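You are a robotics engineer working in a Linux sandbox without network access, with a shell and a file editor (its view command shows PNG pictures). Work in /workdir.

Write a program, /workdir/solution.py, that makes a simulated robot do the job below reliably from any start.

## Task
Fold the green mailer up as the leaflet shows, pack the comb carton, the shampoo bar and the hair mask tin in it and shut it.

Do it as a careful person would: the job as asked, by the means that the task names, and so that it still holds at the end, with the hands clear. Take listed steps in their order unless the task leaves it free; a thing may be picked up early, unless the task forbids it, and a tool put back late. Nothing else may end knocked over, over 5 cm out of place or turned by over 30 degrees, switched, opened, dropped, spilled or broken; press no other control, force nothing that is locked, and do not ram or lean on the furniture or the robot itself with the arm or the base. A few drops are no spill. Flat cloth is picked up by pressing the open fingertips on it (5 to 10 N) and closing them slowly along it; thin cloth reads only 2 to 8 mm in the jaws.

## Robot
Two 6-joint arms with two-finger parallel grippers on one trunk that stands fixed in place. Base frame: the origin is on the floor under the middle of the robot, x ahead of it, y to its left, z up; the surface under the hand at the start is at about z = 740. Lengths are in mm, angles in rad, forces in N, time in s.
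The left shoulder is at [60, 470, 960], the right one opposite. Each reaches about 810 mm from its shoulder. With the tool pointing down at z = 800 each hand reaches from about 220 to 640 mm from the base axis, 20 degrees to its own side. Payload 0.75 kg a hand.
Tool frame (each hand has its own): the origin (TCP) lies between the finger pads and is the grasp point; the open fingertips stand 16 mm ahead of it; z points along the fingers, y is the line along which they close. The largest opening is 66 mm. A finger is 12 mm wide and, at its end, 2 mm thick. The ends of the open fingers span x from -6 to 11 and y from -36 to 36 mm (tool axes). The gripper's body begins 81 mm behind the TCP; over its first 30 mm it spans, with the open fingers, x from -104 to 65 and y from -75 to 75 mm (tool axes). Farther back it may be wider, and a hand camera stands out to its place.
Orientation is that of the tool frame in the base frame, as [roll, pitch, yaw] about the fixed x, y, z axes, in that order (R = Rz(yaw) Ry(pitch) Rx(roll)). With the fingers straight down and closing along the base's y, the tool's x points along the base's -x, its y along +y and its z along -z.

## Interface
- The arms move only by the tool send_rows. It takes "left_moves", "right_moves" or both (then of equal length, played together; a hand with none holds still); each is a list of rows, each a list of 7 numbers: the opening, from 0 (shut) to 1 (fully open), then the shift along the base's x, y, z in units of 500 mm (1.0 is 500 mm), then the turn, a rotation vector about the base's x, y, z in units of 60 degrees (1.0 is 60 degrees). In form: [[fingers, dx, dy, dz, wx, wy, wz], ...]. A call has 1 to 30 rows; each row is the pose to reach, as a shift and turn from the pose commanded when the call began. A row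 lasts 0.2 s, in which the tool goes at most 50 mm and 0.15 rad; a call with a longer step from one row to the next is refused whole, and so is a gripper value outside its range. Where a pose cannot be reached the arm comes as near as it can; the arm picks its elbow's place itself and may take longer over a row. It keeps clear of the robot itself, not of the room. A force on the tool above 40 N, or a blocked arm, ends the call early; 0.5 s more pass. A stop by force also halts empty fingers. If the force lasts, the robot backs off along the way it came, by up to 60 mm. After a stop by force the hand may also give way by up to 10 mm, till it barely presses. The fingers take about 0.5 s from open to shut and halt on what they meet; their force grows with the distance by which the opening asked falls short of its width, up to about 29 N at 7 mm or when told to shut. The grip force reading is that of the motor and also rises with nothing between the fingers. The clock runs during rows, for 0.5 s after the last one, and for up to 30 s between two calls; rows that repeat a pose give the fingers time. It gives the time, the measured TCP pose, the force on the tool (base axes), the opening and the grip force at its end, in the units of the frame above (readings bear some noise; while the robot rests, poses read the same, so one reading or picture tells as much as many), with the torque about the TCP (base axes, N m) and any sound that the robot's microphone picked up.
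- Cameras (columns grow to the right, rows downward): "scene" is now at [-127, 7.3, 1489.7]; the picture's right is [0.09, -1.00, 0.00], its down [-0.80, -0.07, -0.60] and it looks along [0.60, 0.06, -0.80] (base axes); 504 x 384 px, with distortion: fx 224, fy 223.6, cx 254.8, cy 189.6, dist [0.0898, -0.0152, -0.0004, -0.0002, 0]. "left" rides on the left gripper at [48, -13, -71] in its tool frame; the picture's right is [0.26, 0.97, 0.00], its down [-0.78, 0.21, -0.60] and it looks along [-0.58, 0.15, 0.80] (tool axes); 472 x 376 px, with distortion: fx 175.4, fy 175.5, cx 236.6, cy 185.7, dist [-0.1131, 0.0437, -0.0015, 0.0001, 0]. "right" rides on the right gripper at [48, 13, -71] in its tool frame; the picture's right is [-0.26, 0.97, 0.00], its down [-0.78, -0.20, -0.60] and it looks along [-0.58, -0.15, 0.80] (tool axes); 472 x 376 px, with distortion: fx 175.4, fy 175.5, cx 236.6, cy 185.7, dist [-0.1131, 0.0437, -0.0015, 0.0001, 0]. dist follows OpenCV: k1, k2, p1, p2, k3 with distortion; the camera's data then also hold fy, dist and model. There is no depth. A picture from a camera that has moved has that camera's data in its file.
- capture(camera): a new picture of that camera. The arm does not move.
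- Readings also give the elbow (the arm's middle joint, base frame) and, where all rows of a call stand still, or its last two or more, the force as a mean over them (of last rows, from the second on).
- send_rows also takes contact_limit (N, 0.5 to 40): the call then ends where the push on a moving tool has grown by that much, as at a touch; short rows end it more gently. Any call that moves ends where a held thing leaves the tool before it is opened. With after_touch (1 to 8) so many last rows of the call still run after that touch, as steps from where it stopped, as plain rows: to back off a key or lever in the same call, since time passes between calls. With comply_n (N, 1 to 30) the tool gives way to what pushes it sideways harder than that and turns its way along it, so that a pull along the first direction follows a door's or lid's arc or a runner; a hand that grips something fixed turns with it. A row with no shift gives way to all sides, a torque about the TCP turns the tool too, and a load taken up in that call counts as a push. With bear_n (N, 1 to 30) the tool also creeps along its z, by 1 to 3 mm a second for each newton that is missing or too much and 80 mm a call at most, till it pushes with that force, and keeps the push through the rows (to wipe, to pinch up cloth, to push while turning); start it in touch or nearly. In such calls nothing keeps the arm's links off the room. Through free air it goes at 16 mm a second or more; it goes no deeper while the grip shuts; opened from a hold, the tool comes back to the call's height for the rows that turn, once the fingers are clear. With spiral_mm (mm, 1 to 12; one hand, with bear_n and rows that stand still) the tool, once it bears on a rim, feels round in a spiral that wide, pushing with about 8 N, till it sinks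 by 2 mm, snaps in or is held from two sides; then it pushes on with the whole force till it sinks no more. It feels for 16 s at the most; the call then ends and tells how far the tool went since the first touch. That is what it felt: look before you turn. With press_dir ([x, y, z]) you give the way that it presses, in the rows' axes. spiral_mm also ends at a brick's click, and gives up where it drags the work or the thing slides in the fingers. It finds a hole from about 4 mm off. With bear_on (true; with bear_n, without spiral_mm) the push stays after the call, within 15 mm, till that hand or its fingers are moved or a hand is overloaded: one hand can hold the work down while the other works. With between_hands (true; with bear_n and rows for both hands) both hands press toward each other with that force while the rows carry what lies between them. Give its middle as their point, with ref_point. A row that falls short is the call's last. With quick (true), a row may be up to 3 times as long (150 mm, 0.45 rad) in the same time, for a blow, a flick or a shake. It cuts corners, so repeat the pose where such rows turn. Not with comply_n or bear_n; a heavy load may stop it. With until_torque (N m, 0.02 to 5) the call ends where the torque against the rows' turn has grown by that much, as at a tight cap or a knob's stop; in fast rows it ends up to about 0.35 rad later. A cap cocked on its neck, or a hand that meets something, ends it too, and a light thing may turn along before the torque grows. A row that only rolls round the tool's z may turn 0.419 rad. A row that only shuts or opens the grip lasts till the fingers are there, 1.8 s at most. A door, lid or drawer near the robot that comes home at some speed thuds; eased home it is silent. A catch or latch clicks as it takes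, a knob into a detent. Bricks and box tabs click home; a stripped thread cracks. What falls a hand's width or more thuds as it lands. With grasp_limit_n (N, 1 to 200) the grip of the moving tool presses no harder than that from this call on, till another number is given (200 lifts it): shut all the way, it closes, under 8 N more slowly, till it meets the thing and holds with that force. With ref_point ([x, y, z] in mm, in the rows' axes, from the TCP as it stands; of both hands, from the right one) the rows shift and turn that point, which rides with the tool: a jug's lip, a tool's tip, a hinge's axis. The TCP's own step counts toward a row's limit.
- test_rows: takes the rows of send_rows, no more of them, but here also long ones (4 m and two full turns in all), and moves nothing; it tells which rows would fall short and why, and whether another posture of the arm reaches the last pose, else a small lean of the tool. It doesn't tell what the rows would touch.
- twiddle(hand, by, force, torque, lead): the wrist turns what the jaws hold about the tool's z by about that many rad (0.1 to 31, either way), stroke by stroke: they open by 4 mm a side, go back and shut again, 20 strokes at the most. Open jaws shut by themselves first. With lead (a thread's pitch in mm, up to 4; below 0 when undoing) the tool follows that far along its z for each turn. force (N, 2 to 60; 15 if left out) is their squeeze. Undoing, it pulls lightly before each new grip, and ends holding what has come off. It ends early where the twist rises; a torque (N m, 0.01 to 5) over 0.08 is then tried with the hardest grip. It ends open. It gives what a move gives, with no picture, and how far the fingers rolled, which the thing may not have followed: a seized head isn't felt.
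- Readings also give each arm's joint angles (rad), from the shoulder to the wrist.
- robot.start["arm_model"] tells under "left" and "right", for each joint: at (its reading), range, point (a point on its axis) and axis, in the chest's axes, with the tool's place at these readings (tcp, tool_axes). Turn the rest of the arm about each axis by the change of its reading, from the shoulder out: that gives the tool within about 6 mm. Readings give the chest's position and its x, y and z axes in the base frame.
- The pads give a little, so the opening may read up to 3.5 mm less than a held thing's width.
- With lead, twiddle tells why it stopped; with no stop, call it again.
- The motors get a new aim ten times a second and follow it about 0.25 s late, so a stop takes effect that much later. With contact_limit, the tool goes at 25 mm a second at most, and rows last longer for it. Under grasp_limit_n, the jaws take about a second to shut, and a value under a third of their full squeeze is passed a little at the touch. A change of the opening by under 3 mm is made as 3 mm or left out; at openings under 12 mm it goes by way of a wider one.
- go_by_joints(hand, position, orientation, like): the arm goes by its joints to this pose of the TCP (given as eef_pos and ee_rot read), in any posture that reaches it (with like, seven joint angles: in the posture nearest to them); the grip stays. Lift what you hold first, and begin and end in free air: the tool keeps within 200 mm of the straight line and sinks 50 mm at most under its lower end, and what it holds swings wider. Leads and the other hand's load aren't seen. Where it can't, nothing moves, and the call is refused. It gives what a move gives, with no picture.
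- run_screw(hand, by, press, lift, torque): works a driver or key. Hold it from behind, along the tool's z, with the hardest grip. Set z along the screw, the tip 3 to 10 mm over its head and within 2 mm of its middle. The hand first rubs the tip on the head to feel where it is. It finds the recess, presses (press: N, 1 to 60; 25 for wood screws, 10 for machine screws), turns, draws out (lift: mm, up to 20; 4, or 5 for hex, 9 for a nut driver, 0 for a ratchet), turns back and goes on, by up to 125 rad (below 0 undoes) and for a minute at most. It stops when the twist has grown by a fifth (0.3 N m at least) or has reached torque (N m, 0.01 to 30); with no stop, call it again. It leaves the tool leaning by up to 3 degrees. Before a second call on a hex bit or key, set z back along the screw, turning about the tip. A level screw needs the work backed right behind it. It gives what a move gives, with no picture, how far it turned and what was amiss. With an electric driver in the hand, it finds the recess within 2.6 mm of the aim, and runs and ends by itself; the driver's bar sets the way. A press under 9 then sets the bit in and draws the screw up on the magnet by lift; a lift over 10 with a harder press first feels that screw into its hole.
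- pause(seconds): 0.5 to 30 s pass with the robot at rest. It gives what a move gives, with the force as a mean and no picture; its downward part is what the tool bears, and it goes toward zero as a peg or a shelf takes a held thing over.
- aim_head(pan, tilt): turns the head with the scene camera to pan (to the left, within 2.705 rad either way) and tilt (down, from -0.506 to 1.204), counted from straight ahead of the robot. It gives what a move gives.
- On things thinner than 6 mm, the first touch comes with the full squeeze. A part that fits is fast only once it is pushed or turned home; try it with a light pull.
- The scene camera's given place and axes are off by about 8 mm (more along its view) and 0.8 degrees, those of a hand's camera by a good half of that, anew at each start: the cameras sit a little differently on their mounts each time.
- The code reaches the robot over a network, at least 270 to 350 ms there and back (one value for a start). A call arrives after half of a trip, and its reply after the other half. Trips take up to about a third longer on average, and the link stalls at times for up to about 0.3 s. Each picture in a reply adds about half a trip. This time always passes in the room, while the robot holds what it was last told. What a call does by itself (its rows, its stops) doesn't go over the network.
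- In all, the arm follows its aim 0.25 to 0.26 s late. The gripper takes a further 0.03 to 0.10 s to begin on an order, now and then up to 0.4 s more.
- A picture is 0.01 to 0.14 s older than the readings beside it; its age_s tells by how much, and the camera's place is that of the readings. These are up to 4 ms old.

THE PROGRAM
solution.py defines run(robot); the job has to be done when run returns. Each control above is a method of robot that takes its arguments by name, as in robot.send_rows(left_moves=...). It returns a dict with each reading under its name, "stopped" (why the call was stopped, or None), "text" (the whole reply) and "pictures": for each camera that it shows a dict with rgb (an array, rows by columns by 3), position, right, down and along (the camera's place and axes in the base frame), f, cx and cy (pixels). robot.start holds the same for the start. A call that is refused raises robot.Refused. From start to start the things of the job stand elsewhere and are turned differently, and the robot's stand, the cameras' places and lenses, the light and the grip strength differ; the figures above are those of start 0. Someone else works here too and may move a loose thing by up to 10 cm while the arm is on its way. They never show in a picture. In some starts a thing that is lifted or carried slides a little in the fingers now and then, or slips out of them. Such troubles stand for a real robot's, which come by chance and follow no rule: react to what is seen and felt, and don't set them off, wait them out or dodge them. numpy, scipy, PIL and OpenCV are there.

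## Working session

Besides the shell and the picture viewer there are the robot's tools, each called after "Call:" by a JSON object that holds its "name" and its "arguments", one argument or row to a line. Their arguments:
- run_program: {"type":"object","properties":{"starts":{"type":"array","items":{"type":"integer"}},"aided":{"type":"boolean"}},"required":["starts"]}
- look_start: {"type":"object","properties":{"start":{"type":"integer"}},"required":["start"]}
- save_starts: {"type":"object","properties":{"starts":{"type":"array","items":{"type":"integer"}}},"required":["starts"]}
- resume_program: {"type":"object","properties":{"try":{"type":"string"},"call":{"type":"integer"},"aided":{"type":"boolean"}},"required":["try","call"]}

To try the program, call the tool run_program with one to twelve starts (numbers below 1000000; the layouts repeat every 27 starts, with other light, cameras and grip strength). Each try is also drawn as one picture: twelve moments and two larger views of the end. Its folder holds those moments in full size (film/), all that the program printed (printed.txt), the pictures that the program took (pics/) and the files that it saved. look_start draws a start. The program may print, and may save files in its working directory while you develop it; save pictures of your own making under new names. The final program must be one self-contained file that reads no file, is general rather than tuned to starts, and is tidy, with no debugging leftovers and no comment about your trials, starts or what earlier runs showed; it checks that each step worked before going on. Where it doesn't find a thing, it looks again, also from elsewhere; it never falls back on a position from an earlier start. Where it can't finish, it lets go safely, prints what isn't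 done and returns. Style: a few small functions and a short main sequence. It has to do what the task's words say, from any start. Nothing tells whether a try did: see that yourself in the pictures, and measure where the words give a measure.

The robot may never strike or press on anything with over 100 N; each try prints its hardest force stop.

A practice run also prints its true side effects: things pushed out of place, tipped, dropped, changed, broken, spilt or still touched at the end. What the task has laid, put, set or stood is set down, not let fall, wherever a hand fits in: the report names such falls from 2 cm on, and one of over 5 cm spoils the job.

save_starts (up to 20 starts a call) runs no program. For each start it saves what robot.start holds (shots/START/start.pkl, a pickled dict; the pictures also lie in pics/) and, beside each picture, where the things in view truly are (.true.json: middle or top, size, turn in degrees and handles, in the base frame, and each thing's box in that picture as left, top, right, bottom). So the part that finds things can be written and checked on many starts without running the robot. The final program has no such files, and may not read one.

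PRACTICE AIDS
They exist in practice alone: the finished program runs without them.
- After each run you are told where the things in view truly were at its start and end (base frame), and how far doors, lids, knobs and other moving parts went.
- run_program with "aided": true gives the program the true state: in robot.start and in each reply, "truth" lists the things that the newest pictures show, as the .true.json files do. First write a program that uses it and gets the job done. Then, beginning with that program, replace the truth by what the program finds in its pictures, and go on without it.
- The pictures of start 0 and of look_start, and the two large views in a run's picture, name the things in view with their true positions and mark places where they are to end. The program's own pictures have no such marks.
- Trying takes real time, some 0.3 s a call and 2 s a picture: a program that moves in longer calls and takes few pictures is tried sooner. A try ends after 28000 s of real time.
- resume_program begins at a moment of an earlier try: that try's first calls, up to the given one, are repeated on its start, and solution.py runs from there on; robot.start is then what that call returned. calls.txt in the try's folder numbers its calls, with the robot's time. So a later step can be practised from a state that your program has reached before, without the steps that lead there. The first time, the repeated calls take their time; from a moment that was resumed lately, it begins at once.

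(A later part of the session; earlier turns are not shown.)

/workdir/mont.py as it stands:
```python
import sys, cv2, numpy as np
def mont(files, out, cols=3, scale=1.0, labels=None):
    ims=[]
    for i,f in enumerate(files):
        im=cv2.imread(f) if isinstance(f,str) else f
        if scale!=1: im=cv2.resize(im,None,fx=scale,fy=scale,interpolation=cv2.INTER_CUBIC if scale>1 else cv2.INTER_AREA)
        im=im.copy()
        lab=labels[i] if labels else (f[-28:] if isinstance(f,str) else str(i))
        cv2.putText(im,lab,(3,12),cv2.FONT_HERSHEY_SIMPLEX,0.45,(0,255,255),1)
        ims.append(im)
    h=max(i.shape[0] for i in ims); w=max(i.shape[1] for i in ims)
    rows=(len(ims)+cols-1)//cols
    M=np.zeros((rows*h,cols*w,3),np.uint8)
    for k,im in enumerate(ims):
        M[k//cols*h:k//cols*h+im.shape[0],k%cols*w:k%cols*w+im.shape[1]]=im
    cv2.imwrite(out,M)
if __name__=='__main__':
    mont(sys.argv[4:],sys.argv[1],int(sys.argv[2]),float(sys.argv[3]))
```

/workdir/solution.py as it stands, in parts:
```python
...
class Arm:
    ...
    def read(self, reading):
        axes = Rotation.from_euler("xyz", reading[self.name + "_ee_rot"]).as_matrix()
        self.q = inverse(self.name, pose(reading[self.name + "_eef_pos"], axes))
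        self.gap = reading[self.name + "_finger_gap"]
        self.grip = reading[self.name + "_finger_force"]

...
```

View /workdir/m_end148.png

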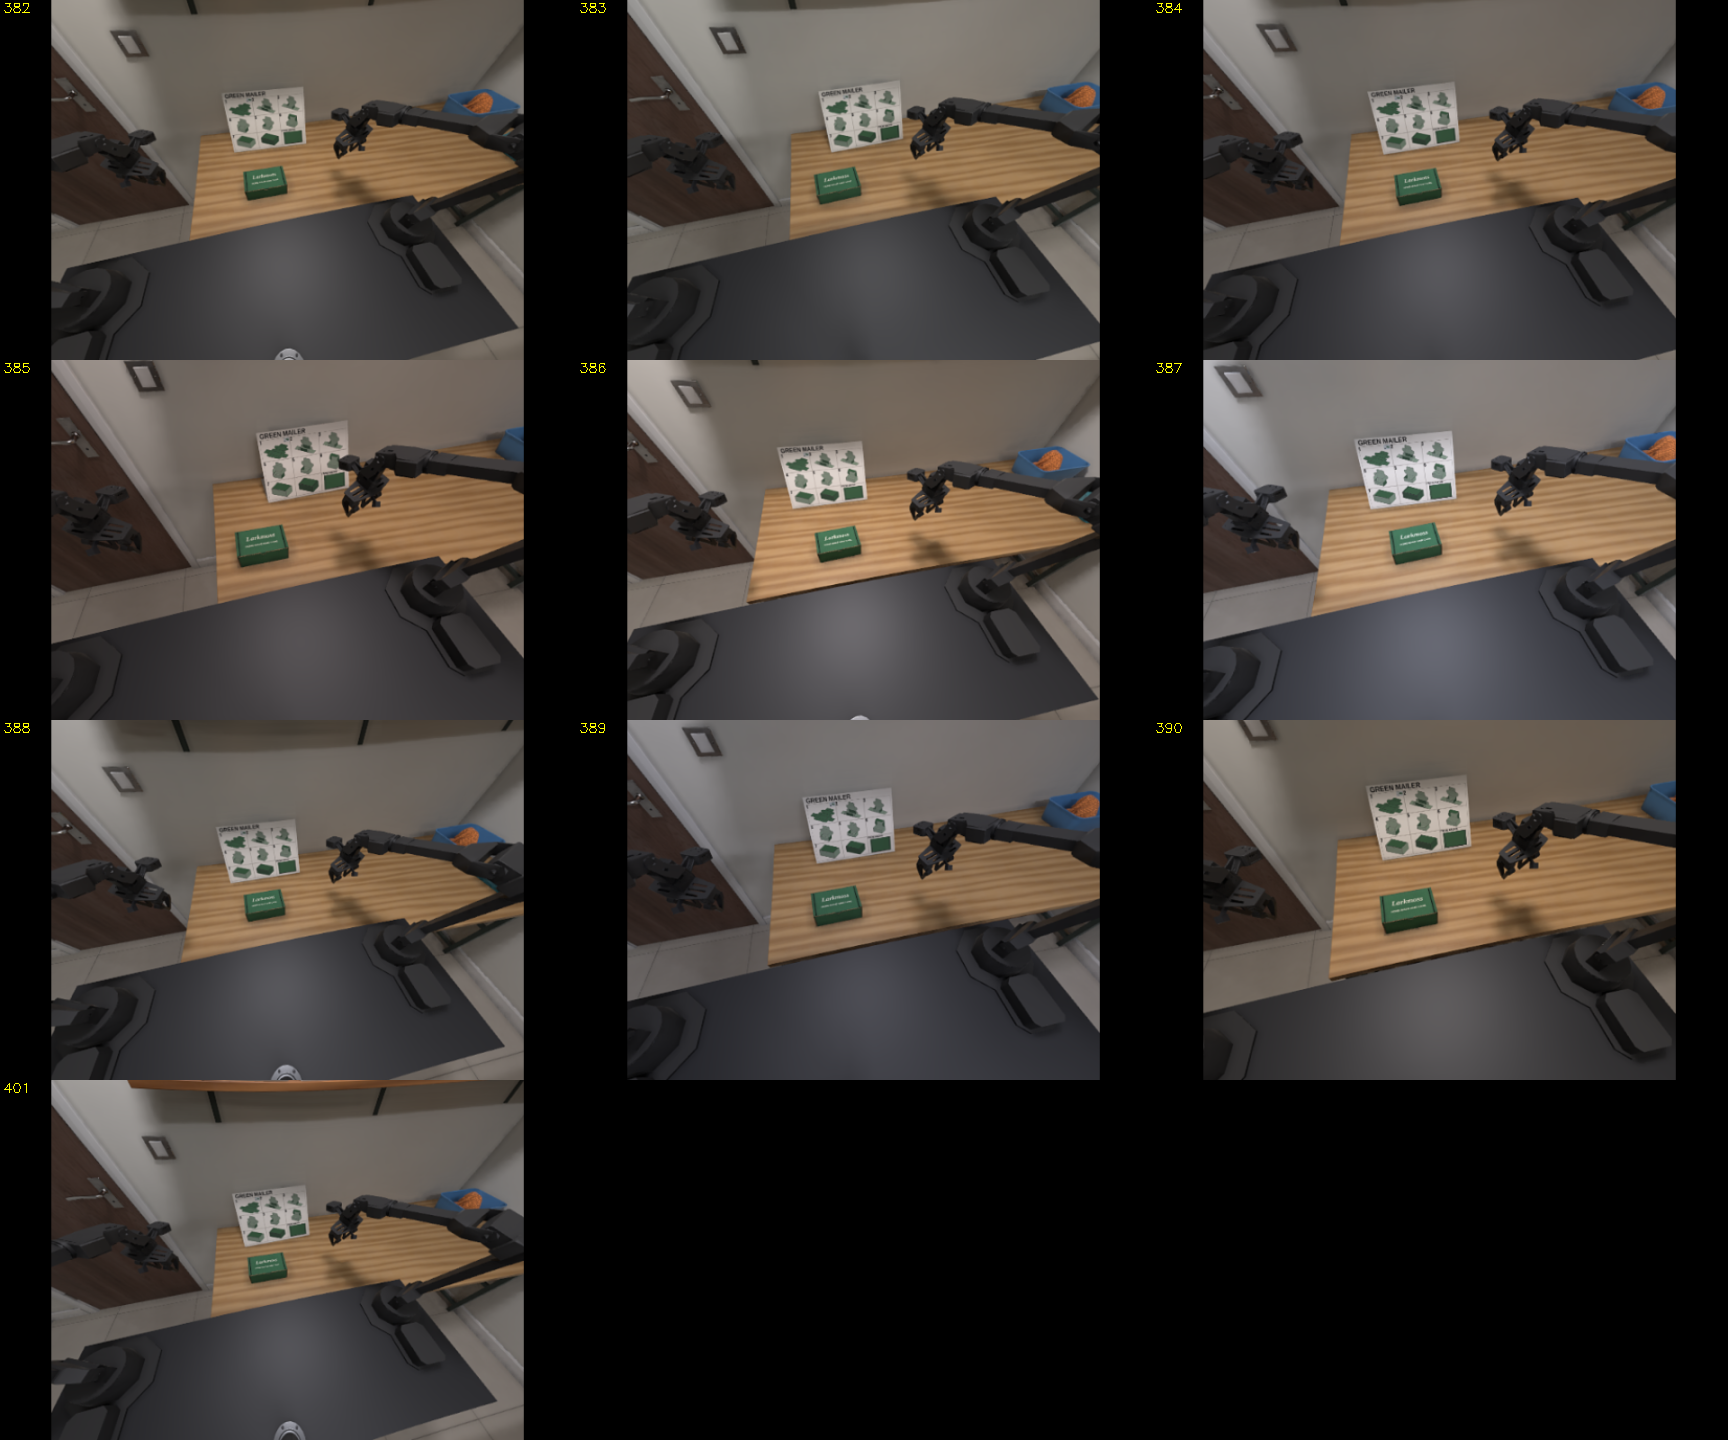

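View /workdir/m_in148.png

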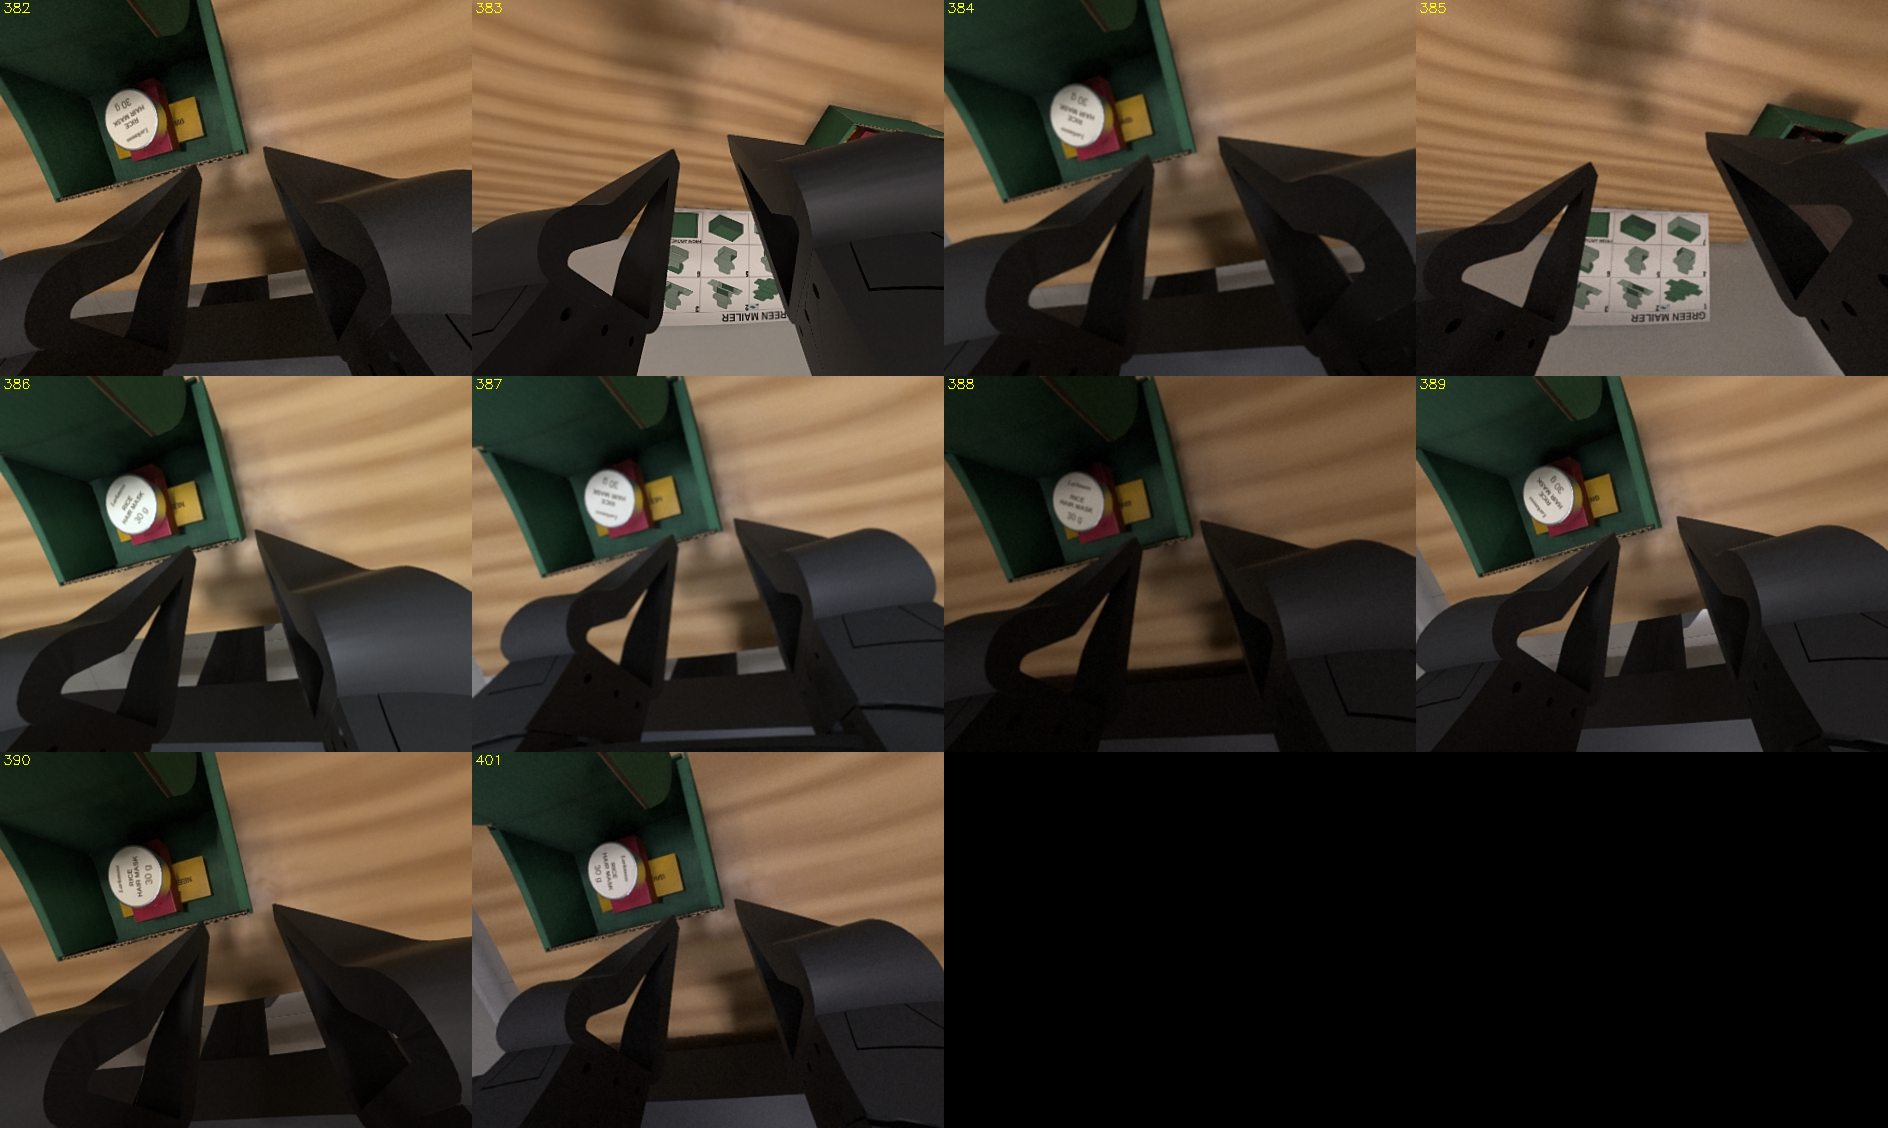

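```bash
cd /workdir && python3 -c "
from mont import mont
import glob
fs=[]
for s in (383,385):
    fs+=sorted(glob.glob('runs/148_start%d/pics/*_right.png'%s))[-6:]
mont(fs,'m_in148b.png',6,0.7,[f[14:] for f in fs])
"; wc -l solution.py; python3 -c "import ast;ast.parse(open('/workdir/solution.py').read());print('ok')"; grep -n -i -E "truth|open\(|imwrite|start [0-9]|debug" solution.py
```

```text
1745 solution.py
ok
```

View /workdir/m_in148b.png

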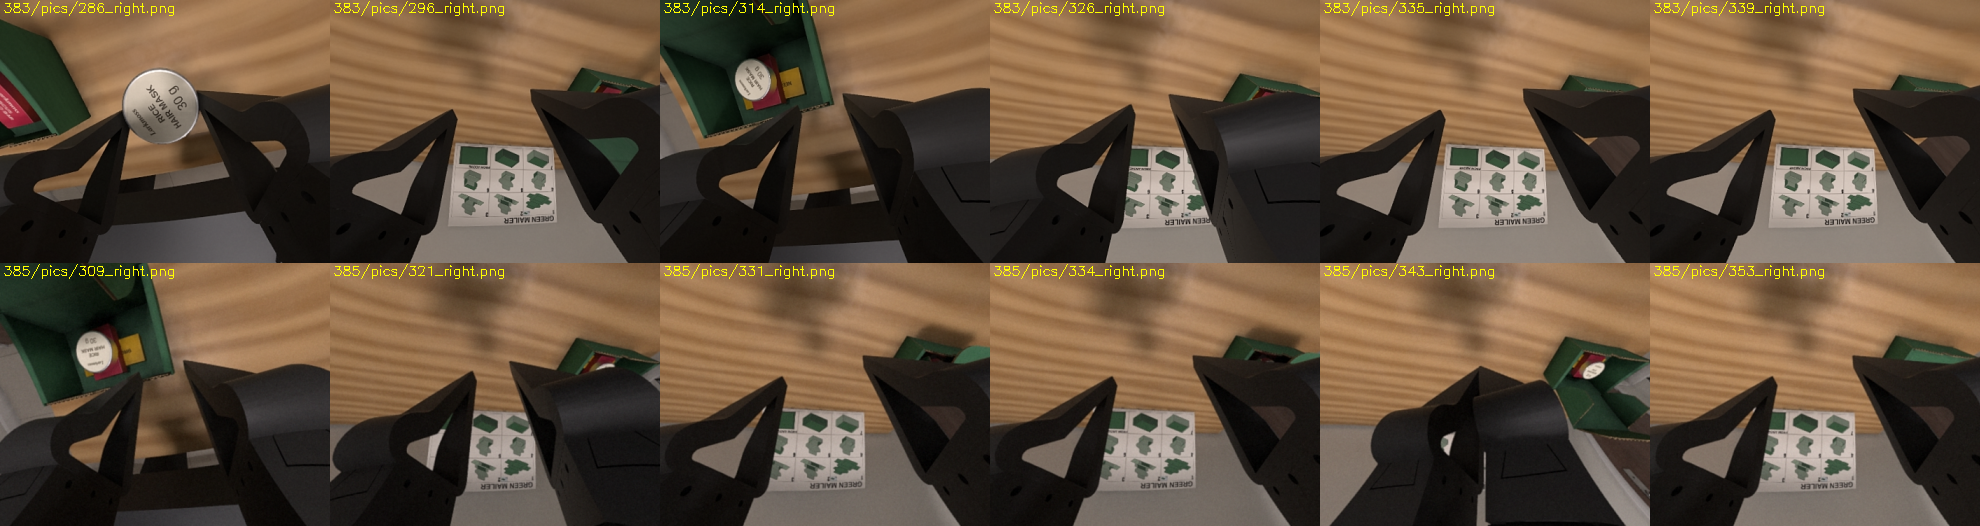

